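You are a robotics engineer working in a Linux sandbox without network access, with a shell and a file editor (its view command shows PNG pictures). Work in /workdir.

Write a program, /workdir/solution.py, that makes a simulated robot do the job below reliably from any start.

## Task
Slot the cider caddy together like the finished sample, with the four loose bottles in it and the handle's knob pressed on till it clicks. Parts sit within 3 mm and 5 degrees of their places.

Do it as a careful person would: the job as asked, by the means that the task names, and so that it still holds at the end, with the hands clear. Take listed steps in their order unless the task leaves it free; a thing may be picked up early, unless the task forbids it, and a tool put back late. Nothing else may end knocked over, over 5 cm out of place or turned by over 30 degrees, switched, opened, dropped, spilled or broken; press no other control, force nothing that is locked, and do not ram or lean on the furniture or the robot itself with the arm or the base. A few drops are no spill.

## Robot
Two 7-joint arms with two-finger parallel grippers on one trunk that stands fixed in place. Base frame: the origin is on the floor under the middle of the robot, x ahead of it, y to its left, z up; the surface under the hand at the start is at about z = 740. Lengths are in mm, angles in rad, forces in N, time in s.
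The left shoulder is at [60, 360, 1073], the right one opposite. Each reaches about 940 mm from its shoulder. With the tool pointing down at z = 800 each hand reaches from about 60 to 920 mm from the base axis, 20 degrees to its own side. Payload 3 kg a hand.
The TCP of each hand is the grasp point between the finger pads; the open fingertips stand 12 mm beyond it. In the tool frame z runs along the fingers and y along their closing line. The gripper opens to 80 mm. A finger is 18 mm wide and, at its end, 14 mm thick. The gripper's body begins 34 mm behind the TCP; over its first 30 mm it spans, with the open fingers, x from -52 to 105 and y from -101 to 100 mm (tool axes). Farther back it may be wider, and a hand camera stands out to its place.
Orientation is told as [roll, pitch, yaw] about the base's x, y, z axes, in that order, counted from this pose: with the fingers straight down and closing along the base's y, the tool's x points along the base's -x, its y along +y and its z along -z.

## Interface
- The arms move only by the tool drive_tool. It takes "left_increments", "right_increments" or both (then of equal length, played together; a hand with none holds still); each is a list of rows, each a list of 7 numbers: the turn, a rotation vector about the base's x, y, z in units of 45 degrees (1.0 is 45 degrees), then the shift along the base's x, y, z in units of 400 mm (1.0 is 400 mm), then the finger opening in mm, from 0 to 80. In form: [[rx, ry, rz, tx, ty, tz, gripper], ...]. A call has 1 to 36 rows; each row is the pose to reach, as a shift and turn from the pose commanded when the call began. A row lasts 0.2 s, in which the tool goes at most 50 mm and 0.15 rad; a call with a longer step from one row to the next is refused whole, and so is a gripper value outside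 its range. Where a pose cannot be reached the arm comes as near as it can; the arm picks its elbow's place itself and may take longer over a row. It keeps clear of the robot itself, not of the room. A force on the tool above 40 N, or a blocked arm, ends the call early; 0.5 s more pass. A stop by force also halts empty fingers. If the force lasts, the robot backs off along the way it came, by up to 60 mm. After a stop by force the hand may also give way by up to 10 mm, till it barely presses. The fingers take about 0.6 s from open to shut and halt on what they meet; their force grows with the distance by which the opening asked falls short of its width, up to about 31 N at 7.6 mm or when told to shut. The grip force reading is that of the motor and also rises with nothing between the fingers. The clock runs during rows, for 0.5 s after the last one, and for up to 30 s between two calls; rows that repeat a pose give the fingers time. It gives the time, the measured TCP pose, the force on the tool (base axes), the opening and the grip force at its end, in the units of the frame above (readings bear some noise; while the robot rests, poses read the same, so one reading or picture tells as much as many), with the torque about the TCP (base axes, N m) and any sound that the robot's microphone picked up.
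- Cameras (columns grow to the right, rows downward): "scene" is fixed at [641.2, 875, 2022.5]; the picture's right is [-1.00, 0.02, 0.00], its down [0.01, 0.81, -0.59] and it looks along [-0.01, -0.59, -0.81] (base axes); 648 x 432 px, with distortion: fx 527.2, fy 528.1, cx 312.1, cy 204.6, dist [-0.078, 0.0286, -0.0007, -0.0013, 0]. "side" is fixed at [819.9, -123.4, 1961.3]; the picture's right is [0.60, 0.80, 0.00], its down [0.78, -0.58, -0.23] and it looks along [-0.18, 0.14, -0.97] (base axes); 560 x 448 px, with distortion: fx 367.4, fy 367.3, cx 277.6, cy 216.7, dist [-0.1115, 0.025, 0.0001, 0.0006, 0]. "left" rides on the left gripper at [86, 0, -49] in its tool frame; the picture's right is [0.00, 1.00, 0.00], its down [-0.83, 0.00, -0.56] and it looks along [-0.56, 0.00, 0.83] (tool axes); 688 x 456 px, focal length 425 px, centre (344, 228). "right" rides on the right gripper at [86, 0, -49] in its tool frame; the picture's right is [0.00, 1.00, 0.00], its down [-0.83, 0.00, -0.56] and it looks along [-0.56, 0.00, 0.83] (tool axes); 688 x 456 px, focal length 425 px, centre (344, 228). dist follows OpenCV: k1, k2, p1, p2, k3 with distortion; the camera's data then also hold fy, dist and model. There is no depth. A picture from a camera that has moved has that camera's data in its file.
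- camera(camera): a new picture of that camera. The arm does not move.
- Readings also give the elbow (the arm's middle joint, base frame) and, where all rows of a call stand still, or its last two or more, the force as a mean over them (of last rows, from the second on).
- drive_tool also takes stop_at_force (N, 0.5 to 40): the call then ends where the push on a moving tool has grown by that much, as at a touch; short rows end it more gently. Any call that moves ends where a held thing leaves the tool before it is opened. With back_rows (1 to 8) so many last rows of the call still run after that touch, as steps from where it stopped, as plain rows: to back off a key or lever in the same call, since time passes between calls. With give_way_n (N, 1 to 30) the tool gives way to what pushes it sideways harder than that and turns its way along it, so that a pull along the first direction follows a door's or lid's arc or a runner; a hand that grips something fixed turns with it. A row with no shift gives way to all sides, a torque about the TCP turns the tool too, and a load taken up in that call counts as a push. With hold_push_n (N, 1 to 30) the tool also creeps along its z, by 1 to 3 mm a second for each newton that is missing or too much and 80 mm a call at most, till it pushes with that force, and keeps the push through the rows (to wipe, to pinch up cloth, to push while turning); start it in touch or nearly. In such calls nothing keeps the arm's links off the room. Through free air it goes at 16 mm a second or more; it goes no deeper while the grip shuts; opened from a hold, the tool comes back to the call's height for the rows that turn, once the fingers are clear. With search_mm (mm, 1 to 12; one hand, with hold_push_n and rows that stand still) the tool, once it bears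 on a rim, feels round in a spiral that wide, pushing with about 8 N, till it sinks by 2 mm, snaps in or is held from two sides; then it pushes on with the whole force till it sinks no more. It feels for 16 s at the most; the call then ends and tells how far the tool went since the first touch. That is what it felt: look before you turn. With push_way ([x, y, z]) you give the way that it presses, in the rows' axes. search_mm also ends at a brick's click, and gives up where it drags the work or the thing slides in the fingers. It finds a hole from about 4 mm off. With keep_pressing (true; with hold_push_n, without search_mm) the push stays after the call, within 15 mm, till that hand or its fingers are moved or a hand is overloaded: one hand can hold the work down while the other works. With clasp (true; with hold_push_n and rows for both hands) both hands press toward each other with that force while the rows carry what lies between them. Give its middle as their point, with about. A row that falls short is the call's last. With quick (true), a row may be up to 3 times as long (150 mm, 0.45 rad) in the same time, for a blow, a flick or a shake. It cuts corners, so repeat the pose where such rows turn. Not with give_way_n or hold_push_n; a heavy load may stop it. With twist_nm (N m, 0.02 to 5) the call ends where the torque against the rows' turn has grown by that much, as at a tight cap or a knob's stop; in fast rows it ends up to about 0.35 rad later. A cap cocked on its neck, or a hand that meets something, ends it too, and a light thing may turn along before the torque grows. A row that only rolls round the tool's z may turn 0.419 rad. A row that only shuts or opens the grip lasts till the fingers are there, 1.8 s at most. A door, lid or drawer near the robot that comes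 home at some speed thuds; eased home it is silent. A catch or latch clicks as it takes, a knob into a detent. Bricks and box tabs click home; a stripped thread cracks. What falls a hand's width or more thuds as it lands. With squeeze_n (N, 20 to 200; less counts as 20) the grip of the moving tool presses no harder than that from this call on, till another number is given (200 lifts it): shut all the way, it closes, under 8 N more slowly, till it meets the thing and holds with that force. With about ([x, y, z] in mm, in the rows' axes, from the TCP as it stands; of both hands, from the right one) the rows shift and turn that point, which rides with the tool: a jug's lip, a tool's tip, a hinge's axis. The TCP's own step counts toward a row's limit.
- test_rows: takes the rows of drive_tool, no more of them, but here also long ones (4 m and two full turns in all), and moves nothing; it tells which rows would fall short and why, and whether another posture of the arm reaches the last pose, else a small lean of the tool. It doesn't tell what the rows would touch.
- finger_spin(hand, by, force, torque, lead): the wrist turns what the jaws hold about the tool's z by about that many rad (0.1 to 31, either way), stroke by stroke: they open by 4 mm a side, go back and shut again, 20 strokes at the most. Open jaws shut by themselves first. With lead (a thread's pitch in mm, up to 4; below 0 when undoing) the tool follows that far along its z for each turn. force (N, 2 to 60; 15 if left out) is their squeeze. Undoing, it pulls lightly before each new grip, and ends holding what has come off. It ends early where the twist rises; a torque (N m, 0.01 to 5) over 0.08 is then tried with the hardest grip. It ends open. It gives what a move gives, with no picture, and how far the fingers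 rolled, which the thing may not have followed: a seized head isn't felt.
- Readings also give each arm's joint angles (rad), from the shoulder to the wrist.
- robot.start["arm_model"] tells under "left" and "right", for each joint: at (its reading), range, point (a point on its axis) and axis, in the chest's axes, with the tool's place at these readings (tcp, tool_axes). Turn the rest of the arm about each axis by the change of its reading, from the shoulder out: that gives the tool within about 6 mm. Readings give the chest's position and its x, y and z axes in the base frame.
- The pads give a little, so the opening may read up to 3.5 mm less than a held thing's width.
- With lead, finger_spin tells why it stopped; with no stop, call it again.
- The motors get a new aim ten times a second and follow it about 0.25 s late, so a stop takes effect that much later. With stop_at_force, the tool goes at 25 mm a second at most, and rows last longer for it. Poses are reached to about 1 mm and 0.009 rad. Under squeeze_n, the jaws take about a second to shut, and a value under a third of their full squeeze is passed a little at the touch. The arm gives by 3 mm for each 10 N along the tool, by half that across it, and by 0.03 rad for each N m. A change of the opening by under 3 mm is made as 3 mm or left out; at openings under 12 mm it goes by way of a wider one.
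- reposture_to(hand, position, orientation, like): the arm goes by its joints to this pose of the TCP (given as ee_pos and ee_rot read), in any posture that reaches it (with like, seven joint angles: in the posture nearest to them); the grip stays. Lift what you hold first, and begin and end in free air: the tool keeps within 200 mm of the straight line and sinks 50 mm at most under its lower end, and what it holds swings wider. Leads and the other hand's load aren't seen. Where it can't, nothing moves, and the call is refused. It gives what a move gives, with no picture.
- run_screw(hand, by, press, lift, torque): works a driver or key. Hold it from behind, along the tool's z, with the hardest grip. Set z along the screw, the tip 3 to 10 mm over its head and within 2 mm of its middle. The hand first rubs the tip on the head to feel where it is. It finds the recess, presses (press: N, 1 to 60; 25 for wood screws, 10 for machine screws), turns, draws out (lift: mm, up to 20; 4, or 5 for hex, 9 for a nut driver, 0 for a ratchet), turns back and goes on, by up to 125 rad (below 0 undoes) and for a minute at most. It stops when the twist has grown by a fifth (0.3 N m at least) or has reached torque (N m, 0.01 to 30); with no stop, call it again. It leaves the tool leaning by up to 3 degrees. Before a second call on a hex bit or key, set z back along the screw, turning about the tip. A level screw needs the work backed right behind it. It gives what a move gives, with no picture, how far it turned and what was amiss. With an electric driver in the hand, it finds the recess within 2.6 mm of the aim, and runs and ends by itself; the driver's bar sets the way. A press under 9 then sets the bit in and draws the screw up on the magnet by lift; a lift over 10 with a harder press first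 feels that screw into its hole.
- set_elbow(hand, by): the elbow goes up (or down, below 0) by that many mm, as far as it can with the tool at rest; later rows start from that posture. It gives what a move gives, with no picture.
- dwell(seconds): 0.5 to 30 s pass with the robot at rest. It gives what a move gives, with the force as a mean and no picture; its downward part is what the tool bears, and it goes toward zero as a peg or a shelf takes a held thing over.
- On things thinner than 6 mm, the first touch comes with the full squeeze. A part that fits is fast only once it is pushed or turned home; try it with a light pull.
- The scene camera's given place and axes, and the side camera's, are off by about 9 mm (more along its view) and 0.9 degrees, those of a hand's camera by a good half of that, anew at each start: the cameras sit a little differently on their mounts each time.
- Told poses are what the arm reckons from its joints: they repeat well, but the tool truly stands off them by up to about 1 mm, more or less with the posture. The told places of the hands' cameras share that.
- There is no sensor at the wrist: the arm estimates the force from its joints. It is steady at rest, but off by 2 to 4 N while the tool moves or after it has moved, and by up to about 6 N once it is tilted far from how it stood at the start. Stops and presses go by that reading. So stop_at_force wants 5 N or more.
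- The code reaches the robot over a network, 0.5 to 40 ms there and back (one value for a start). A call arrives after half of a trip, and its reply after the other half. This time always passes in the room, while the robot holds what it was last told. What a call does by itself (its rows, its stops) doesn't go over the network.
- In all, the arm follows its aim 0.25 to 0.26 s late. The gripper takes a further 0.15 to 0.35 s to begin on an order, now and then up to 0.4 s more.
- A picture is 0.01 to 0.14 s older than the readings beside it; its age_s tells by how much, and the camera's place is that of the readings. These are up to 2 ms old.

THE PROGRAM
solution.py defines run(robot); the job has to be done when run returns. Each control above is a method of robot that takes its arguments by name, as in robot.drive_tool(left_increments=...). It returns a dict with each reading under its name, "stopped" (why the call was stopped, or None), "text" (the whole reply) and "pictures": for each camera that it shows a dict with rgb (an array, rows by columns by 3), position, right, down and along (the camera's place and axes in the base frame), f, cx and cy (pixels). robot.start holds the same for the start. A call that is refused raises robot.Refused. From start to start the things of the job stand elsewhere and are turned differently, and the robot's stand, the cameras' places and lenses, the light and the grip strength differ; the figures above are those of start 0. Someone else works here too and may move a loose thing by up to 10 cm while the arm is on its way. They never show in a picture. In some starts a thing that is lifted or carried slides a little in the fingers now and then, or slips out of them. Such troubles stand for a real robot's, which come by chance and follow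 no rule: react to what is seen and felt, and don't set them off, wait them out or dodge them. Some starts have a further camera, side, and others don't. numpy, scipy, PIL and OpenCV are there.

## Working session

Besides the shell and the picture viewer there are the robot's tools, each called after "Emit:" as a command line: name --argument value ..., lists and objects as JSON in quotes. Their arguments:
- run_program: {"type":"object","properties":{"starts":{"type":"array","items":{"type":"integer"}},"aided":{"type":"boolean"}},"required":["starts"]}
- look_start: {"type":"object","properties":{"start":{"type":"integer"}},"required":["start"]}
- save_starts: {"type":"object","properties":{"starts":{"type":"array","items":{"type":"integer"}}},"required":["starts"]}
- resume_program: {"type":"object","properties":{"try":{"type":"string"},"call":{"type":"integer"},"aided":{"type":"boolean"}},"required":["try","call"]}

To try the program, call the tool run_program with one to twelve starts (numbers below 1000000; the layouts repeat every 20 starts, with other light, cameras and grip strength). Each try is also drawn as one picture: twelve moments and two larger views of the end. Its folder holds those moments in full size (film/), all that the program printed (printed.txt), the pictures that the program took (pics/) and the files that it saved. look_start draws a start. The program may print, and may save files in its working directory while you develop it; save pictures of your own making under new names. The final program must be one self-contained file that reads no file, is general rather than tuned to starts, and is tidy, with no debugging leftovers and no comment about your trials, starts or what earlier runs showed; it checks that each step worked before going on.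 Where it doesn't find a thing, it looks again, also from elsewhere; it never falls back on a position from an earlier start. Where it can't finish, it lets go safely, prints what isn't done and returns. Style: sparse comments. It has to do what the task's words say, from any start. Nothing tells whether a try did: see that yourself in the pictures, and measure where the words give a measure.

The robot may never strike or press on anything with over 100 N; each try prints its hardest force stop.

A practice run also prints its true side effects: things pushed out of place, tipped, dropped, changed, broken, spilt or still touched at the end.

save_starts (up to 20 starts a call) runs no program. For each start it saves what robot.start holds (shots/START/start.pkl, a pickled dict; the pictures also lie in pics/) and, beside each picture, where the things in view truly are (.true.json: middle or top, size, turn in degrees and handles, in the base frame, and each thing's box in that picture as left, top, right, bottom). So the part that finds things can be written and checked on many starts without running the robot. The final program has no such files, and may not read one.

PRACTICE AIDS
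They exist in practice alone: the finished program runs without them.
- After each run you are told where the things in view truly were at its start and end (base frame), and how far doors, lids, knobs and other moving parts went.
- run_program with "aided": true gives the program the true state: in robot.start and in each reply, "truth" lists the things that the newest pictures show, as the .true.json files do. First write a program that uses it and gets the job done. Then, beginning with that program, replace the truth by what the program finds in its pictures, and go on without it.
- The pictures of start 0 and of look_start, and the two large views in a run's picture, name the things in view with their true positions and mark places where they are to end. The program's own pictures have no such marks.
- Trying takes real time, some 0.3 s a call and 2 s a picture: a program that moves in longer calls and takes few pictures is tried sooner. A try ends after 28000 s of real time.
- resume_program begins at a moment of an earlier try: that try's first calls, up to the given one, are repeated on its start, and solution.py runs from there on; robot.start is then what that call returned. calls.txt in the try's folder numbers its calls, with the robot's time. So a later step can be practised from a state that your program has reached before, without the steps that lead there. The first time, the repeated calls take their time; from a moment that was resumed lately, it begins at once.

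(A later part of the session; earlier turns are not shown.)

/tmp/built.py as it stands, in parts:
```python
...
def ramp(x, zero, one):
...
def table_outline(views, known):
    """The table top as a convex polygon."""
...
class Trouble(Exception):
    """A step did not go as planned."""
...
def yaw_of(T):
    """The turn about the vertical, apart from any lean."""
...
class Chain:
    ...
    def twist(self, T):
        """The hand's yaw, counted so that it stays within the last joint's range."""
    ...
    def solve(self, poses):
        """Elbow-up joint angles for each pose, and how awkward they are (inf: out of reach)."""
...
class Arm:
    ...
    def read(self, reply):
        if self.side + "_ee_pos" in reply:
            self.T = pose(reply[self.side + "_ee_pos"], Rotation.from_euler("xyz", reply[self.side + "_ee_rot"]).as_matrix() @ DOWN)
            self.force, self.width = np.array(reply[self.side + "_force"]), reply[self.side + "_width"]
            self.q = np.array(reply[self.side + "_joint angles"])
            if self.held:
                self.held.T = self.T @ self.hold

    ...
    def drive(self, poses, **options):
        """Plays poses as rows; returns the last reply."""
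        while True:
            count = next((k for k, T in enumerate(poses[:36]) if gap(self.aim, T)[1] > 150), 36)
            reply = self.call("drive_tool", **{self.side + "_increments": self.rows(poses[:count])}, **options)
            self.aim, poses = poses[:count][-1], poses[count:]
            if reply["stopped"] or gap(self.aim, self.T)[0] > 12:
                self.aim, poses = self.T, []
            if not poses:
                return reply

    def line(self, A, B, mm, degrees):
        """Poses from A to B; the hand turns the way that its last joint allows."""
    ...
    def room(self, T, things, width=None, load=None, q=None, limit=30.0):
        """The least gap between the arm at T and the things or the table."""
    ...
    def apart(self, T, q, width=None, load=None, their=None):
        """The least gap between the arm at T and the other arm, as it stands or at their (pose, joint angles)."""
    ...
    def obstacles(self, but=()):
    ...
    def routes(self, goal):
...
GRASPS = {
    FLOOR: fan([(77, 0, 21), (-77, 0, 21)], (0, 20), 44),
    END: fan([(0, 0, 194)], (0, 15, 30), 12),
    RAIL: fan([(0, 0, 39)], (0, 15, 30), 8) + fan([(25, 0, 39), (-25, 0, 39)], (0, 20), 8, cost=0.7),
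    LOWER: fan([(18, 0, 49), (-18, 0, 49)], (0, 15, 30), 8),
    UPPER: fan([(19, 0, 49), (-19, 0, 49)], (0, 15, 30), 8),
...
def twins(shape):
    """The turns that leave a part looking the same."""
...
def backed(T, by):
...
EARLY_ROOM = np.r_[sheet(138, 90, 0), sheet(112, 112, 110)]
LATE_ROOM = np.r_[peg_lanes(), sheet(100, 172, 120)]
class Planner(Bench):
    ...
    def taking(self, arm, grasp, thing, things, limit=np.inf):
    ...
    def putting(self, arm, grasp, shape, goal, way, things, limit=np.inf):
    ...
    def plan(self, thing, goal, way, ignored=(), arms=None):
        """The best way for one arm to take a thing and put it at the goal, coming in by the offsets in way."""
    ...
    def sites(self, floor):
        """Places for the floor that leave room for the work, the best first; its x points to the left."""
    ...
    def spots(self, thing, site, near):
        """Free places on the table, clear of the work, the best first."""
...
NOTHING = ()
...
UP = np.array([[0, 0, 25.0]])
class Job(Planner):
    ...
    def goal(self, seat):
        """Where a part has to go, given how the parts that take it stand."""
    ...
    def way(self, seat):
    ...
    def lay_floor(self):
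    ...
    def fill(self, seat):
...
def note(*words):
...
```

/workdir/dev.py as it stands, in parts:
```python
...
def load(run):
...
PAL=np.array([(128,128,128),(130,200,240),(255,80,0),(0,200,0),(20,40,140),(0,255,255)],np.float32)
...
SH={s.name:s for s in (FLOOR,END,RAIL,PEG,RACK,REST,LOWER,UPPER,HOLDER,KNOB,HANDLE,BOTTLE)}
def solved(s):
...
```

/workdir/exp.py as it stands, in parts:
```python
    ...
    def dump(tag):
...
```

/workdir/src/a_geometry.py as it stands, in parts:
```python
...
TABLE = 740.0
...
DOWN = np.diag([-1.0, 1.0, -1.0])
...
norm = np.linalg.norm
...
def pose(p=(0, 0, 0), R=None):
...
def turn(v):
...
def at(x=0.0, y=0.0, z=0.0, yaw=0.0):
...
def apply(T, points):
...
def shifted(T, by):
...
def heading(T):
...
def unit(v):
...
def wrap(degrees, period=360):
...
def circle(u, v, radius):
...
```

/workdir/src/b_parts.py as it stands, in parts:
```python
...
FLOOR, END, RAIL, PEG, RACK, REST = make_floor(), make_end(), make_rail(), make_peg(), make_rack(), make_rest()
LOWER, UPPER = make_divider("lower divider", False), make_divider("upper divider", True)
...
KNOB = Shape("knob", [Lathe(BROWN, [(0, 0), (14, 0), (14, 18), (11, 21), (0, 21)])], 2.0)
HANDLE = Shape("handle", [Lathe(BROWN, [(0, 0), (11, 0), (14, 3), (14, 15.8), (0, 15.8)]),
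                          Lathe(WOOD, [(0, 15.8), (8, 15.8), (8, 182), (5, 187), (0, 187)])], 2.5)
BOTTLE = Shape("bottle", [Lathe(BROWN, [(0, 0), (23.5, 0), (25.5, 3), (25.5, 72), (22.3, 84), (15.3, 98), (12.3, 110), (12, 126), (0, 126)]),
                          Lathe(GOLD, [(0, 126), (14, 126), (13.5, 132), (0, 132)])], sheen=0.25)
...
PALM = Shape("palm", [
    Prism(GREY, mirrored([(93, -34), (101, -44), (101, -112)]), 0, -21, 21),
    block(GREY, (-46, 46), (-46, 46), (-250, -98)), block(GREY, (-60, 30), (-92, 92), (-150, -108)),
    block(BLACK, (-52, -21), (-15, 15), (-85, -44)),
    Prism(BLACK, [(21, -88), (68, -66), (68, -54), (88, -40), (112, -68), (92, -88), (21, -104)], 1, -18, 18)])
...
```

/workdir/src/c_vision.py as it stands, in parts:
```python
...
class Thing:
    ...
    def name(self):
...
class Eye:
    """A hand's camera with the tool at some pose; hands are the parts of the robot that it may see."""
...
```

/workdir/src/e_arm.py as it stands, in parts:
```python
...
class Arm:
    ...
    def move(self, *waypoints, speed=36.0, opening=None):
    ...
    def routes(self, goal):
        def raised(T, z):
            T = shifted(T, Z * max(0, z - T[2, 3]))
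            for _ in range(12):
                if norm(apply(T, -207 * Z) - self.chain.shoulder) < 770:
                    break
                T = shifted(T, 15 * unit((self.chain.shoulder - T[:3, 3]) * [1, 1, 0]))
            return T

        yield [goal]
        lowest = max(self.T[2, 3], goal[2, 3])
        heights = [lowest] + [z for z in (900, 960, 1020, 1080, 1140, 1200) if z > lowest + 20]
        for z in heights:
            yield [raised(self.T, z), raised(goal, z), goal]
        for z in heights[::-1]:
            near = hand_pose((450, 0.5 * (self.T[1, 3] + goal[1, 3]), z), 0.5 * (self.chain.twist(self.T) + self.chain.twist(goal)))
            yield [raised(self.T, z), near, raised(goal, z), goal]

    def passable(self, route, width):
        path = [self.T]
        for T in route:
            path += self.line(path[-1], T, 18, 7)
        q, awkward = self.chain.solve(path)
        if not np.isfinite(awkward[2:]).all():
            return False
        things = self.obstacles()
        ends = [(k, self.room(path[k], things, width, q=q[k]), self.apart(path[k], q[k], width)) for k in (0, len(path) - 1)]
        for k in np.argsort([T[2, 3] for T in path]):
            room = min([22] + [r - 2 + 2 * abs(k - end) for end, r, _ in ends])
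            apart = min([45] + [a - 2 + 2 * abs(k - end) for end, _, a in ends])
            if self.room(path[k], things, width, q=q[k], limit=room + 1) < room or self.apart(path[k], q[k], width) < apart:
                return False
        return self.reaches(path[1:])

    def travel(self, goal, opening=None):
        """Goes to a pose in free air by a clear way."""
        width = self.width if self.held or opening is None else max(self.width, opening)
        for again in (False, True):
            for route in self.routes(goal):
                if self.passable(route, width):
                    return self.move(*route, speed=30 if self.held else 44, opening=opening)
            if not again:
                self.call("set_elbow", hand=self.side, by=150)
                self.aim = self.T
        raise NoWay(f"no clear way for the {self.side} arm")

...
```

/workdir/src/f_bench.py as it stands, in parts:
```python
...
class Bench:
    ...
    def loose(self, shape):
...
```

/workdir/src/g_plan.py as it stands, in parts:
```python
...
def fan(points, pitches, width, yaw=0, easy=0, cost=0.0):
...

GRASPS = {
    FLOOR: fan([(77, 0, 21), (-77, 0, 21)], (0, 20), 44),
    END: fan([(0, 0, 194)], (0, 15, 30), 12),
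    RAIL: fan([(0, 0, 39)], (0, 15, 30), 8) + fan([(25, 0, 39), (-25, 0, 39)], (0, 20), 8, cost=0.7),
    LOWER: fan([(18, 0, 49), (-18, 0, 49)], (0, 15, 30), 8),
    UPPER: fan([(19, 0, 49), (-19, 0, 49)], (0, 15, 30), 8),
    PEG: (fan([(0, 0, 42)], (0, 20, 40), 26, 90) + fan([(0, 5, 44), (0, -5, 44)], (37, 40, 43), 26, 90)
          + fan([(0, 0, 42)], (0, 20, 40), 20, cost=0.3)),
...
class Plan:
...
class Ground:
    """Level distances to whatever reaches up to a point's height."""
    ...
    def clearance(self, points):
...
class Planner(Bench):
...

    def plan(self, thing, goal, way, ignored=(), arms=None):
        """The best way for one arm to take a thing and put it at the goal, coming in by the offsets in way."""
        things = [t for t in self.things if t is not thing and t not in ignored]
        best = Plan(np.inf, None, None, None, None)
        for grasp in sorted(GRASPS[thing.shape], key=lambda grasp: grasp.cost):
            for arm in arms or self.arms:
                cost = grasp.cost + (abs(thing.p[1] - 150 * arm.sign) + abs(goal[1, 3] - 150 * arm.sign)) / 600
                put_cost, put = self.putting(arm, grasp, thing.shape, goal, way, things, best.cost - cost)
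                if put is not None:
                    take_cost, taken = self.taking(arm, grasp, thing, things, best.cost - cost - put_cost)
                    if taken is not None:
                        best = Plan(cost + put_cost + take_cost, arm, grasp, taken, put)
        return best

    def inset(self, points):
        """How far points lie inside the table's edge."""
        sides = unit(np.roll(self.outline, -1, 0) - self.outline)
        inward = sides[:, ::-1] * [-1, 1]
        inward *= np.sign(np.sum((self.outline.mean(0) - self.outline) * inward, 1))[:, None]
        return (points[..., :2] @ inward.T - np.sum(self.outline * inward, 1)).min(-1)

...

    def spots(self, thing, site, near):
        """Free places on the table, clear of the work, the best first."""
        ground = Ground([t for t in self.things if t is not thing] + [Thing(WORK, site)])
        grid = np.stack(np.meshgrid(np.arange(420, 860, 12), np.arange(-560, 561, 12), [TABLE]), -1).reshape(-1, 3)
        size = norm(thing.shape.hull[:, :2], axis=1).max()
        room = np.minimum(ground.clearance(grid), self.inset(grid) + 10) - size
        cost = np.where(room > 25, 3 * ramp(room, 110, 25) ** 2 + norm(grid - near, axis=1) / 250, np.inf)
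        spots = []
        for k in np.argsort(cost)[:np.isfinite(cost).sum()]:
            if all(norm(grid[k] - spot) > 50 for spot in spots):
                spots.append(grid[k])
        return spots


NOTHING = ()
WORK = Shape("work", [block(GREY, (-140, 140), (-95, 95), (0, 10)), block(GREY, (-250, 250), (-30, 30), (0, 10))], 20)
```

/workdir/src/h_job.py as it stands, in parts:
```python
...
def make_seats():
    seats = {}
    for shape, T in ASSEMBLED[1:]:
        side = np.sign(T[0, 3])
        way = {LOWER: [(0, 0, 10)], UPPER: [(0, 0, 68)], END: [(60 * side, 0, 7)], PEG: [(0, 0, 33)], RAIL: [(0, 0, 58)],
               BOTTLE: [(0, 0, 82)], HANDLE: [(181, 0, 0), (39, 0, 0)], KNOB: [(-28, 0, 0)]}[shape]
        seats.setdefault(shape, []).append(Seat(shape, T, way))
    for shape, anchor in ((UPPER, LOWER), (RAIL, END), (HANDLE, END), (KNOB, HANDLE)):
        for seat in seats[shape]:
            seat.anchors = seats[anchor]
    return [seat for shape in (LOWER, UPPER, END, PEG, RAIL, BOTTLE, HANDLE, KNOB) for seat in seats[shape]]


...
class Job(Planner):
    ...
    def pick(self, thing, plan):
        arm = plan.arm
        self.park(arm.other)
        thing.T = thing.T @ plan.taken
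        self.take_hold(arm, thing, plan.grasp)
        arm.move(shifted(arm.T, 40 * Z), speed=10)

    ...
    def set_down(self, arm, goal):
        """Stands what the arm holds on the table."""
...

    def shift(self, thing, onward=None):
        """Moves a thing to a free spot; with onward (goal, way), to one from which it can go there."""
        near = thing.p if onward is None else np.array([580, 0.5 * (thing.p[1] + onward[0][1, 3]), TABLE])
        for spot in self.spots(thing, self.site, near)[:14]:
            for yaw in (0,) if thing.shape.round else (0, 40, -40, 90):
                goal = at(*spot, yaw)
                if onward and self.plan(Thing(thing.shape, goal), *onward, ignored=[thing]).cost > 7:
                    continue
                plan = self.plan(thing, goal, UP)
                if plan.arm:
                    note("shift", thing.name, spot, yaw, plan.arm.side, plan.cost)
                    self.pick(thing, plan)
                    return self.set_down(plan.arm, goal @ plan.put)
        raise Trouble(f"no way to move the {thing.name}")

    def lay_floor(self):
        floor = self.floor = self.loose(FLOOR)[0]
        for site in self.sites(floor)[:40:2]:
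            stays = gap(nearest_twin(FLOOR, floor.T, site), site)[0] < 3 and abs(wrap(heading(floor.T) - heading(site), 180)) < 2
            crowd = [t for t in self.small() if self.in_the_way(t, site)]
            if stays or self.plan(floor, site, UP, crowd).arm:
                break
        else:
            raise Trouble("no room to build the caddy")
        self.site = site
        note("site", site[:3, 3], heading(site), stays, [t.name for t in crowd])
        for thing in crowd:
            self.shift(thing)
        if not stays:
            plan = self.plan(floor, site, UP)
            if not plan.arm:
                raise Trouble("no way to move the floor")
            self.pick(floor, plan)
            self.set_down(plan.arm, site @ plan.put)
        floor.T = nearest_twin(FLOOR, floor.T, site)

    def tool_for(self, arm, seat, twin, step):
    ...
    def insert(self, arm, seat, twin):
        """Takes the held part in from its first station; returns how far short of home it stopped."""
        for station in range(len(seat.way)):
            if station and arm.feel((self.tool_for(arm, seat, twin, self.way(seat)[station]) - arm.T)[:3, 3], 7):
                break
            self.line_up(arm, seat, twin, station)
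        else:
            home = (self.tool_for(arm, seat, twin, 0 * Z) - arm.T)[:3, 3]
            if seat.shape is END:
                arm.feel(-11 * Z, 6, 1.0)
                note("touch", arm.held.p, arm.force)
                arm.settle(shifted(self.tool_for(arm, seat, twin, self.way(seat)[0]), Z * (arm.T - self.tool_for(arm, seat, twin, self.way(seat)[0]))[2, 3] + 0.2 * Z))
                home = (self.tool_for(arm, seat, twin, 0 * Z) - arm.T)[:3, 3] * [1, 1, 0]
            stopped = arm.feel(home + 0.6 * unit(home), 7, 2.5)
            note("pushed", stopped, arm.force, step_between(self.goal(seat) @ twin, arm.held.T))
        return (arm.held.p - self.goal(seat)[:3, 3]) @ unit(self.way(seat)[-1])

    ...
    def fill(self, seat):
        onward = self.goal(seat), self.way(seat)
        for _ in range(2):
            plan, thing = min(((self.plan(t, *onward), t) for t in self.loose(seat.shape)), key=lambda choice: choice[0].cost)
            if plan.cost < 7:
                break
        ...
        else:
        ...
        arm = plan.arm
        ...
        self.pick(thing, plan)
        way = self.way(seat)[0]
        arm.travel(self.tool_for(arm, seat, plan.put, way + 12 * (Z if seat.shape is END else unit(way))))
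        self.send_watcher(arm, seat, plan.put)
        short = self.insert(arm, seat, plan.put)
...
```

```bash
cd /workdir && cat > mock.py <<'E'
from dev import *
import traceback
class Mock:
    class Refused(Exception): pass
    def __init__(s,st):
        s.start=pickle.load(open(f'/workdir/shots/{st}/start.pkl','rb'));s.o={k:v for k,v in s.start.items() if k.startswith(('left','right'))};s.n=0;s.t=0;s.cmd={}
    def setT(s,h,T):
        s.o[h+'_ee_pos']=T[:3,3].copy();s.o[h+'_ee_rot']=Rotation.from_matrix(T[:3,:3]@DOWN).as_euler('xyz')
        s.o[h+'_joint angles']=getattr(s.job,h).chain.solve([T])[0][0]
    def drive_tool(s,**k):
        s.n+=1
        for h in('left','right'):
            r=k.get(h+'_increments')
            if r:
                a=getattr(s.job,h);s.t+=len(r)*.2+.5;r=r[-1];T=pose(a.aim[:3,3]+np.array(r[3:6])*400,turn(np.array(r[:3])*np.pi/4)@a.aim[:3,:3]);s.setT(h,T)
                s.o[h+'_width']=r[6] if r[6]>0 else s.job.want
        return dict(s.o,stopped=None,text='')
    def test_rows(s,**k): s.n+=1;return {'text':''}
    def set_elbow(s,**k): return dict(s.o,stopped=None)
    def reposture_to(s,**k): return dict(s.o,stopped=None)
class MJob(Job):
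    def spot_check(s,thing,views): return 0,0
    def watch(s,*a,**k): return {}
    def take_hold(s,arm,thing,grasp): s.want=grasp.width-1;return super().take_hold(arm,thing,grasp)
def mjob(st):
    r=Mock(st);j=MJob(r);r.job=j
    th,_,ol=pickle.load(open(f'/workdir/worlds/{st}.pkl','rb'))
    j.things+=[Thing(SH[n],T) for n,T in th];j.outline=ol;j.sample=j.things[1:16]
    for a in j.arms:
        r.setT(a.side,a.home);a.read(r.o);a.aim=a.T;a.snap=(lambda a:lambda:Eye(a.T,a.mount,[]))(a)
    return j,r
def top(j,extra=(),S=.8):
    im=np.full((int(800*S),int(1400*S),3),255,np.uint8)
    px=lambda p:np.round(np.c_[(700-p[:,1])*S,(1150-p[:,0])*S]).astype(np.int32)
    cv2.polylines(im,[px(j.outline)],True,(0,0,0))
    ps=[(patch,t.shape.solids[0].colour) for t in j.things for patch in np.split(apply(t.T,t.shape.corners),t.shape.cuts)]
    for p,c in sorted(ps,key=lambda x:x[0][:,2].max()): cv2.fillPoly(im,[px(p)],PAL[min(c,5)].tolist())
    for p in extra:
        for q in px(p): cv2.circle(im,tuple(q.tolist()),1,(255,0,255),-1)
    return im
E
mkdir -p worlds; for s in 12 13 14 15 16 17 18 19; do cp runs/008_start$s/world.pkl worlds/$s.pkl; done; cp runs/009_start0/world.pkl worlds/0.pkl
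cat > t.py <<'E'
from mock import *
j,r=mjob(0)
f=j.loose(FLOOR)[0]
S=j.sites(f)
for T in S[:4]: print(T[:3,3],heading(T))
cv2.imwrite('v/a.png',top(j,[apply(S[0],EARLY_ROOM),apply(S[0],LATE_ROOM)]))
things=[t for t in j.things if t is not f]
for g in GRASPS[FLOOR]:
  for a in j.arms:
    tool=f.T@g.T
    print(a.side,a.room(tool,[f],g.opening,NOTHING,limit=10),a.room(tool,things,g.opening,NOTHING,limit=30),j.taking(a,g,f,things)[0],j.putting(a,g,FLOOR,S[0],UP,things)[0])
E
python3 t.py
```

```text
[612. -12. 740.] 90.0
[612. -24. 740.] 90.0
[612.   0. 740.] 90.0
[624.   0. 740.] 130.0
left 1.5 12.702272984315528 inf 0.19043570123685663
right 1.5 12.702272984315528 inf 0.1955022446070323
left -1.25 9.947797556137175 inf 0.4812059595599071
right -1.25 9.947797556137175 inf 0.48695105478244505
left -0.7316503953065805 9.940525039133945 inf 0.8546010845226699
right -0.7316503953065805 9.940525039133945 inf 0.6972805254269976
left 1.5 12.792725440853587 inf 0.22711107746616413
right 1.5 12.792725440853587 inf 0.23365910546015772
left -0.7316503953065805 10.038250012675235 inf 0.5223219681703559
right -0.7316503953065805 10.038250012675235 inf 0.5295493786662071
left -1.25 10.030977495672005 inf 0.4835058465465246
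right -1.25 10.030977495672005 inf 0.4893449645757744
```

View /workdir/v/a.png

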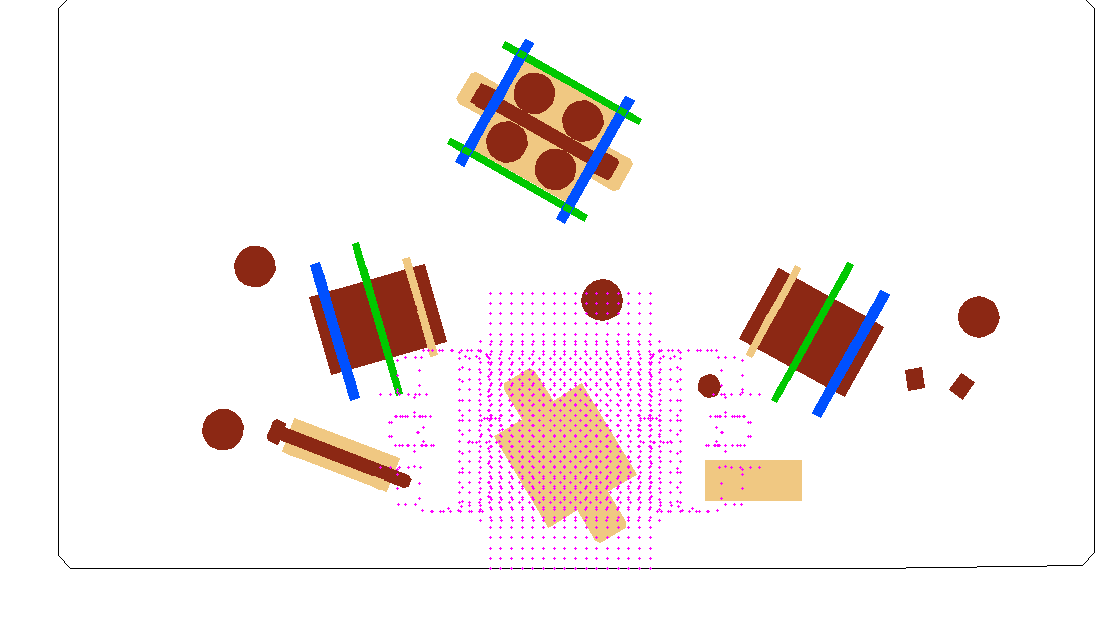

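```bash
cd /workdir && sed -i 's/FLOOR: fan(\[(77, 0, 21), (-77, 0, 21)\], (0, 20), 44)/FLOOR: fan([(81, 0, 21), (-81, 0, 21)], (0, 15), 44)/' src/g_plan.py && cat > mkworlds.py <<'E'
from dev import *
for s in range(1,12):
    vs,m,th=solved(s)
    print(s,[t.name[:3] for t in th])
    pickle.dump(([(t.name,t.T) for t in th],None,table_outline(vs,th)),open(f'worlds/{s}.pkl','wb'))
E
python3 mkworlds.py | tail -2
cat > t.py <<'E'
from mock import *
for s in map(int,sys.argv[1:]):
    j,r=mjob(s);t0=time.time()
    print('=====',s)
    try:
        j.lay_floor()
        for seat in j.seats[:-1]:
            t1=time.time();j.fill(seat);print('   cpu %.0f'%(time.time()-t1))
    except Trouble: traceback.print_exc(limit=-3)
    print('cpu',time.time()-t0,'calls',r.n,'t',r.t)
    cv2.imwrite(f'v/m{s}.png',top(j))
E
python3 t.py 0 2>&1 | grep -v -E "^(grip|touch|pushed|placed)"
```

```text
10 ['flo', 'flo', 'end', 'end', 'rai', 'rai', 'peg', 'peg', 'low', 'upp', 'bot', 'bot', 'bot', 'bot', 'han', 'kno', 'end', 'end', 'rai', 'rai', 'low', 'low', 'rac', 'rac', 'hol', 'han', 'res', 'bot', 'bot', 'bot', 'bot', 'peg', 'peg', 'kno']
11 ['flo', 'flo', 'end', 'end', 'rai', 'rai', 'peg', 'peg', 'low', 'upp', 'bot', 'bot', 'bot', 'bot', 'han', 'kno', 'end', 'end', 'rai', 'rai', 'low', 'low', 'rac', 'rac', 'hol', 'han', 'res', 'bot', 'bot', 'bot', 'bot', 'peg', 'peg', 'kno']
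===== 0
site [612. -12. 740.] 90.0 False ['bottle']
shift bottle [ 816. -128.  740.] 0 right 0.5322921936626571
fill lower divider left 3.5 [18.  0. 53.] [ 0.  0. -1.]
Traceback (most recent call last):
  File "/workdir/mock.py", line 24, in take_hold
    def take_hold(s,arm,thing,grasp): s.want=grasp.width-1;return super().take_hold(arm,thing,grasp)
                                                                  ~~~~~~~~~~~~~~~~~^^^^^^^^^^^^^^^^^
  File "/tmp/built.py", line 1383, in take_hold
    arm.travel(backed(thing.T @ grasp.T, 75), grasp.opening)
    ~~~~~~~~~~^^^^^^^^^^^^^^^^^^^^^^^^^^^^^^^^^^^^^^^^^^^^^^
  File "/tmp/built.py", line 936, in travel
    raise NoWay(f"no clear way for the {self.side} arm")
dev.NoWay: no clear way for the left arm
cpu 2.9466309547424316 calls 32 t 51.900000000000006
```

```bash
cd /workdir && cat > t1.py <<'E'
from dev import *
for s in range(1,12):
    th,m,ol=pickle.load(open(f'worlds/{s}.pkl','rb'))
    k=min((i for i in range(16,len(th)) if th[i][0]=='lower divider'),key=lambda i:th[i][1][1,3]);th[k]=('upper divider',th[k][1])
    pickle.dump((th,m,ol),open(f'worlds/{s}.pkl','wb'))
E
python3 t1.py; cat > t2.py <<'E'
from mock import *
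j,r=mjob(0);j.lay_floor()
try: j.fill(j.seats[0])
except NoWay as e:
    tb=e.__traceback__
    while tb.tb_next: tb=tb.tb_next
    L=tb.tb_frame.f_locals;a=L['self'];goal=L['goal'];print(a.T,goal,a.chain.twist(a.T),a.chain.twist(goal))
    for route in list(a.routes(goal))[:3]:
        path=[a.T]
        for T in route: path+=a.line(path[-1],T,18,7)
        q,aw=a.chain.solve(path);print(aw)
        print(np.array([a.room(T,a.obstacles(),80,q=qq) for T,qq in zip(path,q)]))
        print(np.array([a.apart(T,qq,80) for T,qq in zip(path,q)]))
E
python3 t2.py
```

```text
site [612. -12. 740.] 90.0 False ['bottle']
shift bottle [ 816. -128.  740.] 0 right 0.5322921936626571
grip bottle 27 [ 0.  0.  0.  0. -0.  0.]
grip floor 43 [ 0.  0.  0.  0. -0. -0.]
fill lower divider left 3.5 [18.  0. 53.] [ 0.  0. -1.]
[[  -1.    0.    0.  400.]
 [   0.    1.    0.  470.]
 [   0.    0.   -1. 1130.]
 [   0.    0.    0.    1.]] [[ -0.96  -0.28   0.   783.74]
 [ -0.28   0.96  -0.01 181.08]
 [ -0.    -0.01  -1.   875.99]
 [  0.     0.     0.     1.  ]] -7.105427357601002e-15 16.08789841152496
[0.61 0.59 0.58 0.55 0.51 0.47 0.42 0.36 0.3  0.23 0.15 0.06 0.   0.   0.   0.   0.   0.   0.   0.   0.   0.   0.   0.   0.   0.   0.   0.   0.   0.   0.   0.  ]
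[30.   30.   30.   30.   30.   30.   30.   30.   30.   30.   30.   30.   30.   30.   30.   30.   30.   30.   30.   30.   30.   30.   28.96 19.72 11.48 -2.13 -5.97 -5.51 -5.46 -5.34 -4.56  2.39]
[60 60 60 60 60 60 60 60 60 60 60 60 60 60 60 60 60 60 60 60 60 60 60 60 60 60 60 60 60 60 60 60]
[0.61 0.61 0.53 0.44 0.35 0.25 0.15 0.03 0.   0.   0.   0.   0.   0.   0.   0.   0.   0.   0.   0.   0.   0.   0.   0.   0.   0.   0.2  0.66 0.51 0.38 0.27 0.17 0.09 0.02 0.   0.   0.   0.   0.
 0.   0.   0.   0.  ]
[30.   30.   30.   30.   30.   30.   30.   30.   30.   30.   30.   30.   30.   30.   30.   30.   30.   30.   30.   30.   30.   30.   30.   30.   30.   30.   30.   30.   30.   30.   30.   30.   30.
 30.   30.   30.   30.   30.   26.91 12.65  2.46  1.5   2.39]
[60 60 60 60 60 60 60 60 60 60 60 60 60 60 60 60 60 60 60 60 60 60 60 60 60 60 60 60 60 60 60 60 60 60 60 60 60 60 60 60 60 60 60]
[0.61 0.47 0.32 0.17 0.02 0.   0.   0.   0.   0.   0.   0.   0.   0.   0.   0.   0.   0.   0.   0.   0.   0.   0.   0.   0.   0.   0.   0.34 0.79 0.6  0.44 0.3  0.18 0.07 0.   0.   0.   0.   0.
 0.   0.   0.   0.   0.   0.   0.   0.   0.  ]
[30.   30.   30.   30.   30.   30.   30.   30.   30.   30.   30.   30.   30.   30.   30.   30.   30.   30.   30.   30.   30.   30.   30.   30.   30.   30.   30.   30.   30.   30.   30.   30.   30.
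 30.   30.   30.   30.   30.   30.   30.   30.   30.   30.   27.41 12.07  1.6   0.94  2.39]
[60 60 60 60 60 60 60 60 60 60 60 60 60 60 60 60 60 60 60 60 60 60 60 60 60 60 60 60 60 60 60 60 60 60 60 60 60 60 60 60 60 60 60 60 60 60 60 60]
```

```bash
cd /workdir && python3 - <<'E'
p='src/e_arm.py';s=open(p).read()
s=s.replace("def passable(self, route, width):","def passable(self, route, width, widening):")
s=s.replace("r - 2 + 2 * abs(k - end)","r - 2 + widening * abs(k - end)").replace("a - 2 + 2 * abs(k - end)","a - 2 + widening * abs(k - end)")
s=s.replace("""        for again in (False, True):
            for route in self.routes(goal):
                if self.passable(route, width):
                    return self.move(*route, speed=30 if self.held else 44, opening=opening)
            if not again:
""","""        for again in (False, True):
            for widening, route in itertools.product((2, 0.4), self.routes(goal)):
                if self.passable(route, width, widening):
                    return self.move(*route, speed=30 if self.held else 44, opening=opening)
            if not again:
""")
open(p,'w').write(s)
p='src/g_plan.py';s=open(p).read()
s=s.replace("""    LOWER: fan([(18, 0, 49), (-18, 0, 49)], (0, 15, 30), 8),
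    UPPER: fan([(19, 0, 49), (-19, 0, 49)], (0, 15, 30), 8),
""","""    LOWER: DIVIDER_GRASPS,
    UPPER: DIVIDER_GRASPS,
""")
s=s.replace("GRASPS = {","DIVIDER_GRASPS = fan([(21, 0, 49), (-21, 0, 49)], (0, 15, 30), 8) + fan([(42, 0, 49), (-42, 0, 49)], (15, 30, 42), 8, cost=0.3)\nGRASPS = {")
open(p,'w').write(s)
E
python3 t.py 0 2>&1 | grep -v -E "^(grip|touch|pushed|placed)"
```

```text
===== 0
site [612. -12. 740.] 90.0 False ['bottle']
shift bottle [ 816. -128.  740.] 0 right 0.5322921936626571
fill lower divider left 3.5 [-21.   0.  53.] [ 0.  0. -1.]
   cpu 4
fill upper divider right 3.9 [-40.96   0.    52.86] [-0.26  0.   -0.97]
   cpu 3
fill end left 0.5 [  0.   0. 198.] [ 0.  0. -1.]
   cpu 1
fill end right 0.7 [  0.   0. 198.] [ 0.  0. -1.]
Traceback (most recent call last):
  File "/workdir/t.py", line 8, in <module>
    t1=time.time();j.fill(seat);print('   cpu %.0f'%(time.time()-t1))
                   ~~~~~~^^^^^^
  File "/tmp/built.py", line 1538, in fill
    self.shift(min(self.loose(seat.shape), key=lambda t: norm(t.p - onward[0][:3, 3])), onward)
    ~~~~~~~~~~^^^^^^^^^^^^^^^^^^^^^^^^^^^^^^^^^^^^^^^^^^^^^^^^^^^^^^^^^^^^^^^^^^^^^^^^^^^^^^^^^
  File "/tmp/built.py", line 1466, in shift
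    raise Trouble(f"no way to move the {thing.name}")
dev.Trouble: no way to move the peg
   cpu 1
cpu 48.481125354766846 calls 122 t 215.6
```

```bash
cd /workdir && cat > t2.py <<'E'
from mock import *
j,r=mjob(0);j.lay_floor()
for s in j.seats[:4]: j.fill(s)
pickle.dump([t.T for t in j.things],open('/tmp/st.pkl','wb'))
seat=j.seats[4];goal=j.goal(seat);way=j.way(seat)
for g in GRASPS[PEG]:
    for tw in twins(PEG):
        tool=goal@tw@g.T;a=j.left
        poses=[tool, backed(tool, 35), backed(tool, 75)] + [shifted(tool, step * share) for step in way for share in (0.5, 1)]
        q,aw=a.chain.solve(poses)
        rooms=[a.room(T,j.things,g.release,NOTHING,qq) for T,qq in zip(poses,q)]
        if min(rooms)>-3: print(g.T[:3,3],tool[:3,2],tool[:3,0],aw,np.array(rooms))
E
python3 t2.py | tail -n +12
```

```text
placed upper divider [1.2 0. ] [ 0.  -0.  -1.2  0.  -0.   0. ]
fill end left 0.5 [  0.   0. 198.] [ 0.  0. -1.]
grip end 11 [ 0.  0.  0. -0.  0.  0.]
touch [612.  120.3 736. ] [0. 0. 0.]
pushed False [0. 0. 0.] [ 0.  -0.6 -3.8 -0.   0.  -0. ]
placed end [3.85 0.  ] [ 0.   0.6 -3.8  0.  -0.  -0. ]
fill end right 0.7 [  0.   0. 198.] [ 0.  0. -1.]
grip end 11 [ 0.  0.  0.  0.  0. -0.]
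touch [ 612.  -144.3  736. ] [0. 0. 0.]
pushed False [0. 0. 0.] [ 0.   0.6 -3.8  0.   0.   0. ]
placed end [3.85 0.  ] [ 0.  -0.6 -3.8 -0.  -0.   0. ]
[ 0.  0. 46.] [ 0.  0. -1.] [0. 1. 0.] [0. 0. 0. 0. 0.] [-2.2 -2.2 -2.2 -2.2 -2.2]
[ 0.  0. 46.] [ 0.  0. -1.] [-0. -1.  0.] [inf inf inf inf inf] [-2.2 -2.2 -2.2 -2.2 -2.2]
[-0.   -2.57 45.06] [-0.   -0.64 -0.77] [ 0.    0.77 -0.64] [0.06 0.02 0.   0.04 0.02] [-1.22 21.28 30.   -1.22 -1.22]
[-0.    2.43 47.06] [-0.   -0.64 -0.77] [ 0.    0.77 -0.64] [0.06 0.02 0.   0.04 0.02] [-2.78 16.28 30.   -2.78 -2.78]
[-0.   -7.41 47.19] [-0.  -0.6 -0.8] [ 0.   0.8 -0.6] [0.01 0.   0.   0.   0.  ] [ 3.56 24.62 30.    3.56  3.56]
[ 0.   -2.59 47.19] [ 0.   0.6 -0.8] [0.  0.8 0.6] [0. 0. 0. 0. 0.] [-2.34 -1.58 -0.86 -2.5  -0.25]
[-0.   -7.57 47.06] [-0.   -0.64 -0.77] [ 0.    0.77 -0.64] [0.06 0.01 0.   0.04 0.01] [ 3.78 26.28 30.    3.78  3.78]
[-0.   -7.73 46.93] [-0.   -0.68 -0.73] [ 0.    0.73 -0.68] [0.1  0.05 0.   0.08 0.06] [ 3.8  24.25 30.    3.8   3.8 ]
```

```bash
cd /workdir && cat > t2.py <<'E'
from mock import *
j,r=mjob(0);j.lay_floor()
for s in j.seats[:4]: j.fill(s)
seat=j.seats[4];goal=j.goal(seat);way=j.way(seat)
print(goal,way)
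for g in GRASPS[PEG]:
    print(g.T[:3,3],g.cost,[j.putting(a,g,PEG,goal,way,j.things)[0] for a in j.arms])
p=j.loose(PEG)[0]
for sp in j.spots(p,j.site,np.array([580,-200,740]))[:4]:
    print(sp,[j.plan(Thing(PEG,at(*sp,y)),goal,way,[p]).cost for y in (0,40,90)],j.plan(p,at(*sp),UP).cost)
E
python3 t2.py | tail -n +22
```

```text
placed end [3.85 0.  ] [ 0.  -0.6 -3.8 -0.  -0.   0. ]
[[ -1.   -0.    0.  612. ]
 [  0.   -1.    0.   76.9]
 [  0.    0.    1.  743. ]
 [  0.    0.    0.    1. ]] [[ 0.  0. 33.]]
[ 0.  0. 46.] 0.0 [inf, inf]
[-0.   -1.37 45.76] 0.4 [inf, inf]
[ 0.    1.37 45.76] 0.4 [inf, inf]
[-0.   -2.57 45.06] 0.8 [inf, inf]
[ 0.    2.57 45.06] 0.8 [inf, inf]
[-0.    2.59 47.19] 0.74 [inf, inf]
[ 0.    7.41 47.19] 0.74 [inf, inf]
[-0.    2.43 47.06] 0.8 [inf, inf]
[ 0.    7.57 47.06] 0.8 [inf, inf]
[-0.    2.27 46.93] 0.86 [inf, inf]
[ 0.    7.73 46.93] 0.86 [inf, inf]
[-0.   -7.41 47.19] 0.74 [np.float64(2.5282956907116274), inf]
[ 0.   -2.59 47.19] 0.74 [inf, inf]
[-0.   -7.57 47.06] 0.8 [np.float64(2.484269909418992), inf]
[ 0.   -2.43 47.06] 0.8 [inf, inf]
[-0.   -7.73 46.93] 0.86 [np.float64(2.5236765065560736), inf]
[ 0.   -2.27 46.93] 0.86 [inf, inf]
[ 0.  0. 46.] 0.3 [inf, inf]
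[-1.37  0.   45.76] 0.7 [inf, inf]
[ 1.37  0.   45.76] 0.7 [inf, inf]
[-2.57  0.   45.06] 1.1 [inf, inf]
[ 2.57  0.   45.06] 1.1 [inf, inf]
[ 552. -416.  740.] [inf, inf, inf] 1.931514470410876
[ 540. -476.  740.] [inf, inf, inf] 2.008826577318088
[ 540. -536.  740.] [inf, inf, inf] 2.013337305151671
[ 516. -380.  740.] [inf, np.float64(7.116228371461759), inf] 2.2743859450715
```

```bash
cd /workdir && python3 - <<'E'
p='src/h_job.py';s=open(p).read()
s=s.replace("np.array([580, 0.5 * (thing.p[1] + onward[0][1, 3]), TABLE])","np.array([620, 0.7 * onward[0][1, 3], TABLE])")
s=s.replace("[:14]:","[:24]:").replace(".cost > 7:",".cost > 8:").replace("plan.cost < 7","plan.cost < 8")
open(p,'w').write(s)
E
python3 t.py 0 2>&1 | grep -v -E "^(grip|touch|pushed|placed)"
```

```text
===== 0
site [612. -12. 740.] 90.0 False ['bottle']
shift bottle [ 816. -128.  740.] 0 right 0.5322921936626571
fill lower divider left 3.5 [-21.   0.  53.] [ 0.  0. -1.]
   cpu 4
fill upper divider right 3.9 [-40.96   0.    52.86] [-0.26  0.   -0.97]
   cpu 3
fill end left 0.5 [  0.   0. 198.] [ 0.  0. -1.]
   cpu 1
fill end right 0.7 [  0.   0. 198.] [ 0.  0. -1.]
   cpu 1
shift peg [504. 328. 740.] 40 right 6.015840529844354
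Traceback (most recent call last):
  File "/tmp/built.py", line 1465, in shift
    return self.set_down(plan.arm, goal @ plan.put)
           ~~~~~~~~~~~~~^^^^^^^^^^^^^^^^^^^^^^^^^^^
  File "/tmp/built.py", line 1446, in set_down
    arm.travel(shifted(goal @ inv(arm.hold), 25 * Z))
    ~~~~~~~~~~^^^^^^^^^^^^^^^^^^^^^^^^^^^^^^^^^^^^^^^
  File "/tmp/built.py", line 936, in travel
    raise NoWay(f"no clear way for the {self.side} arm")
dev.NoWay: no clear way for the right arm
cpu 87.49811863899231 calls 130 t 227.29999999999995
```

```bash
cd /workdir && python3 - <<'E'
p='src/g_plan.py';s=open(p).read()
a=s.index("    def plan(self");b=s.index("    def inset")
s=s[:a]+'''    def plan(self, thing, goal, way, ignored=(), in_hand=False):
        """The best way for one arm to take a thing and put it at the goal, coming in by the offsets in way."""
        things = [t for t in self.things if t is not thing and t not in ignored]
        best = Plan(np.inf, None, None, None, None)
        for grasp in sorted(GRASPS[thing.shape], key=lambda grasp: grasp.cost):
            for arm in self.arms:
                cost = grasp.cost + (abs(thing.p[1] - 150 * arm.sign) + abs(goal[1, 3] - 150 * arm.sign)) / 600
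                put_cost, put = self.putting(arm, grasp, thing.shape, goal, way, things, best.cost - cost)
                if put is not None:
                    take_cost, taken = (0, at()) if in_hand else self.taking(arm, grasp, thing, things, best.cost - cost - put_cost)
                    if taken is not None:
                        best = Plan(cost + put_cost + take_cost, arm, grasp, taken, put)
        return best

'''+s[b:]
a=s.index("    def spots(self");b=s.index("NOTHING = ()")
s=s[:a]+'''    def spots(self, thing, keep_clear, onward=None):
        """Free poses on the table, the best first; with onward (a plan), ones from which its hand can take the thing."""
        ground = Ground([t for t in self.things if t is not thing] + keep_clear)
        grid = np.stack(np.meshgrid(np.arange(420, 860, 12), np.arange(-560, 561, 12), [TABLE]), -1).reshape(-1, 3)
        room = np.minimum(ground.clearance(grid), self.inset(grid) + 10) - norm(thing.shape.hull[:, :2], axis=1).max()
        grid, room = grid[room > 22], room[room > 22]
        cost = 3 * ramp(room, 100, 22) ** 2 + norm(grid - thing.p, axis=1) / 300
        cost += 2 * ramp(np.minimum(*(norm(grid - arm.chain.shoulder, axis=1) for arm in self.arms)), 700, 900)
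        options = [(cost, heading(thing.T))]
        if onward:
            options = []
            for yaw in range(0, 360, 20):
                tool = at(yaw=yaw) @ onward.grasp.T
                hand = apply(tool, PALM.hull[::4])
                wrists = grid + apply(tool, -207 * Z) - onward.arm.chain.shoulder
                twist = wrap(yaw_of(tool) - np.degrees(np.arctan2(wrists[:, 1], wrists[:, 0])) + 45 * onward.arm.sign)
                clear = ground.clearance(grid[:, None] + hand[hand[:, 2] < 215]).min(1)
                options.append((cost + 4 * ramp(clear, 30, 0) ** 2 + 4 * ramp(np.abs(twist), 90, 160)
                                + 4 * ramp(norm(wrists, axis=1), 620, 780) + 4 * ramp(norm(wrists, axis=1), 400, 280), yaw))
        costs = np.array([cost for cost, _ in options])
        for _ in range(16):
            k, j = np.unravel_index(np.argmin(costs), costs.shape)
            yield at(*grid[j], options[k][1])
            costs += 3 * ramp(norm(grid - grid[j], axis=1), 70, 20)


'''+s[b:]
open(p,'w').write(s)
p='src/h_job.py';s=open(p).read()
a=s.index("    def shift(self");b=s.index("    def lay_floor")
s=s[:a]+'''    def shift(self, thing, onward=None):
        """Moves a thing out of the way of the work or, with onward (a plan), to where that plan's hand can take it."""
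        others = [t for t in self.things if t is not thing]
        for spot in self.spots(thing, [] if onward else [Thing(WORK, self.site)], onward):
            if onward and self.taking(onward.arm, onward.grasp, Thing(thing.shape, spot), others)[0] > 3.5:
                continue
            plan = self.plan(thing, spot, UP)
            if plan.arm:
                note("shift", thing.name, spot[:3, 3], heading(spot), plan.arm.side, plan.cost)
                self.pick(thing, plan)
                return self.set_down(plan.arm, spot @ plan.put)
        raise Trouble(f"no way to move the {thing.name}")

'''+s[b:]
a=s.index("        onward = self.goal(seat), self");b=s.index("        arm = plan.arm\n        note(\"fill\"")
s=s[:a]+'''        target = self.goal(seat), self.way(seat)
        for _ in range(2):
            plan, thing = min(((self.plan(t, *target), t) for t in self.loose(seat.shape)), key=lambda choice: choice[0].cost)
            if plan.cost < 9:
                break
            thing = min(self.loose(seat.shape), key=lambda t: norm(t.p - target[0][:3, 3]))
            onward = self.plan(thing, *target, in_hand=True)
            if not onward.arm:
                raise Trouble(f"no room to put the {thing.name} in")
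            self.shift(thing, onward)
        else:
            raise Trouble(f"no way to bring the {thing.name} to its place")
'''+s[b:]
open(p,'w').write(s)
E
python3 t.py 0 2>&1 | grep -v -E "^(grip|touch|pushed|placed)"
```

```text
===== 0
site [612. -12. 740.] 90.0 False ['bottle']
shift bottle [ 552. -416.  740.] 2.046158568278657 right 1.3285007592740705
fill lower divider left 3.5 [-21.   0.  53.] [ 0.  0. -1.]
   cpu 4
fill upper divider right 3.9 [-40.96   0.    52.86] [-0.26  0.   -0.97]
   cpu 3
fill end left 0.5 [  0.   0. 198.] [ 0.  0. -1.]
   cpu 1
fill end right 0.7 [  0.   0. 198.] [ 0.  0. -1.]
   cpu 1
shift peg [ 480. -248.  740.] -140.0 right 3.145413001034276
fill peg left 7.2 [-0.   -7.41 47.19] [ 0.   0.6 -0.8]
Traceback (most recent call last):
  File "/workdir/t.py", line 8, in <module>
    t1=time.time();j.fill(seat);print('   cpu %.0f'%(time.time()-t1))
                   ~~~~~~^^^^^^
  File "/tmp/built.py", line 1559, in fill
    arm.travel(self.tool_for(arm, seat, plan.put, way + 12 * (Z if seat.shape is END else unit(way))))
    ~~~~~~~~~~^^^^^^^^^^^^^^^^^^^^^^^^^^^^^^^^^^^^^^^^^^^^^^^^^^^^^^^^^^^^^^^^^^^^^^^^^^^^^^^^^^^^^^^^
  File "/tmp/built.py", line 936, in travel
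    raise NoWay(f"no clear way for the {self.side} arm")
dev.NoWay: no clear way for the left arm
cpu 23.05727767944336 calls 147 t 263.09999999999997
```

```bash
cd /workdir && cat >> mock.py <<'E'
def why(e,n=3):
    tb=e.__traceback__
    while tb.tb_next: tb=tb.tb_next
    L=tb.tb_frame.f_locals
    if 'goal' not in L or not isinstance(L['self'],Arm): return
    a=L['self'];goal=L['goal'];print(a.T[:3,3],a.T[:3,2],goal[:3,3],goal[:3,2],a.chain.twist(a.T),a.chain.twist(goal))
    R=list(a.routes(goal))
    for route in [R[1],R[len(R)//2],R[-3]][:n]:
        path=[a.T]
        for T in route: path+=a.line(path[-1],T,18,7)
        q,aw=a.chain.solve(path);print([T[:3,3].round() for T in route],''.join('.' if np.isfinite(x) else 'X' for x in aw))
        print(' '.join('%d'%a.room(T,a.obstacles(),L['width'],q=qq) for T,qq in zip(path,q)))
        print('apart',min(a.apart(T,qq,L['width']) for T,qq in zip(path,q)))
E
sed -i 's/    except Trouble: traceback.print_exc(limit=-3)/    except Trouble as e: print("FAIL",e,[f.name for f in traceback.extract_tb(e.__traceback__)]);why(e)/' t.py; python3 t.py 0 2>&1 | grep -v -E "^(grip|touch|pushed|placed)" | tail -12
```

```text
FAIL no clear way for the left arm ['<module>', 'fill', 'travel']
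[ 475.24 -242.33  827.19] [ 0.39 -0.46 -0.8 ] [612.    84.31 835.19] [-0.  -0.6 -0.8] -49.99999999999997 -89.99999999999997
[array([ 475., -242.,  835.]), array([612.,  84., 835.]), array([612.,  84., 835.])] .......................
30 30 28 25 10 -2 -5 -5 -5 -5 0 0 -5 -5 -5 -2 -1 -5 -2 -5 -5 1 1
apart 60
[array([ 475., -242., 1200.]), array([ 612.,   84., 1200.]), array([612.,  84., 835.])] ...............................................................
30 30 30 30 30 30 30 30 30 30 30 30 30 30 30 30 30 30 30 30 30 30 30 30 30 30 30 30 30 30 30 30 30 30 30 30 30 30 30 30 30 30 30 30 30 30 30 30 30 30 30 30 23 5 1 1 1 1 1 1 1 1 1
apart 60
[array([ 475., -242.,  960.]), array([450., -79., 960.]), array([612.,  84., 960.]), array([612.,  84., 835.])] .......................................
30 30 30 30 30 30 30 30 30 30 30 30 30 30 30 30 30 30 30 30 30 30 30 30 30 30 27 18 5 -5 -4 1 1 1 1 1 1 1 1
apart 60
cpu 23.716866493225098 calls 147 t 263.09999999999997
```

```bash
cd /workdir && python3 - <<'E'
p='src/h_job.py';s=open(p).read()
s=s.replace('''        way = {LOWER: [(0, 0, 10)], UPPER: [(0, 0, 68)], END: [(60 * side, 0, 7)], PEG: [(0, 0, 33)], RAIL: [(0, 0, 58)],
               BOTTLE: [(0, 0, 82)], HANDLE: [(181, 0, 0), (39, 0, 0)], KNOB: [(-28, 0, 0)]}[shape]
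''','''        way = {LOWER: [(0, 0, 22), (0, 0, 8)], UPPER: [(0, 0, 80), (0, 0, 66)], END: [(64 * side, 0, 20), (56 * side, 0, 6)],
               PEG: [(18 * side, 0, 42), (0, 0, 31)], RAIL: [(0, 14 * np.sign(T[1, 3]), 74), (0, 0, 56)], BOTTLE: [(0, 0, 96), (0, 0, 80)],
               HANDLE: [(195, 0, 0), (180, 0, 0), (37, 0, 0)], KNOB: [(-40, 0, 0), (-24, 0, 0)]}[shape]
''')
s=s.replace('''        way = self.way(seat)[0]
        arm.travel(self.tool_for(arm, seat, plan.put, way + 12 * (Z if seat.shape is END else unit(way))))
''','''        arm.travel(self.tool_for(arm, seat, plan.put, self.way(seat)[0]))
''')
s=s.replace("self.tool_for(arm, seat, twin, self.way(seat)[0]), Z * (arm.T - self.tool_for(arm, seat, twin, self.way(seat)[0]))","self.tool_for(arm, seat, twin, self.way(seat)[1]), Z * (arm.T - self.tool_for(arm, seat, twin, self.way(seat)[1]))")
open(p,'w').write(s)
p='src/e_arm.py';s=open(p).read()
s=s.replace('''        for z in heights[::-1]:
''','''        for z in heights[::2]:
            leaving, coming = self.T @ at(z=-60), goal @ at(z=-70)
            yield [raised(self.T, z), raised(coming, z), coming, goal]
            if not self.held:
                yield [leaving, raised(leaving, z), raised(coming, z), coming, goal]
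        for z in heights[::-1]:
''')
open(p,'w').write(s)
E
python3 t.py 0 2>&1 | grep -v -E "^(grip|touch|pushed|placed)" | tail -n +10
```

```text
fill end right 0.7 [  0.   0. 198.] [ 0.  0. -1.]
   cpu 1
shift peg [ 480. -248.  740.] -140.0 right 3.145413001034276
fill peg left 7.2 [-0.   -7.41 47.19] [ 0.   0.6 -0.8]
   cpu 10
fill peg right 4.2 [-0.   -7.41 47.19] [ 0.   0.6 -0.8]
   cpu 3
FAIL no room to put the rail in ['<module>', 'fill']
cpu 26.735233068466187 calls 191 t 341.4999999999998
```

```bash
cd /workdir && cat > t2.py <<'E'
from mock import *
j,r=mjob(0);j.floor=j.loose(FLOOR)[0];j.site=j.floor.T=at(612,-12,740,90)
k=int(sys.argv[1])
for s in j.seats[:k]: s.thing=j.loose(s.shape)[0];s.thing.T=j.floor.T@s.T
seat=j.seats[k];goal=j.goal(seat);way=j.way(seat);print(goal[:3,3],way)
for g in GRASPS[seat.shape]:
  for a in j.arms:
    for tw in twins(seat.shape):
        tool=goal@tw@g.T
        poses=[tool, backed(tool, 35), backed(tool, 75)] + [shifted(tool, step * share) for step in way for share in (0.5, 1)]
        q,aw=a.chain.solve(poses)
        if not np.isfinite(aw).all(): continue
        rooms=[a.room(T,j.things,g.release,NOTHING,qq) for T,qq in zip(poses,q)]
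        if min(rooms)>-2: print(a.side,g.T[:3,3],tool[:3,2],tool[:3,0],round(aw.max(),1),np.array(rooms))
E
python3 t2.py 6
```

```text
[542.8 -12.  790. ] [[-14.   0.  74.]
 [  0.   0.  56.]]
```

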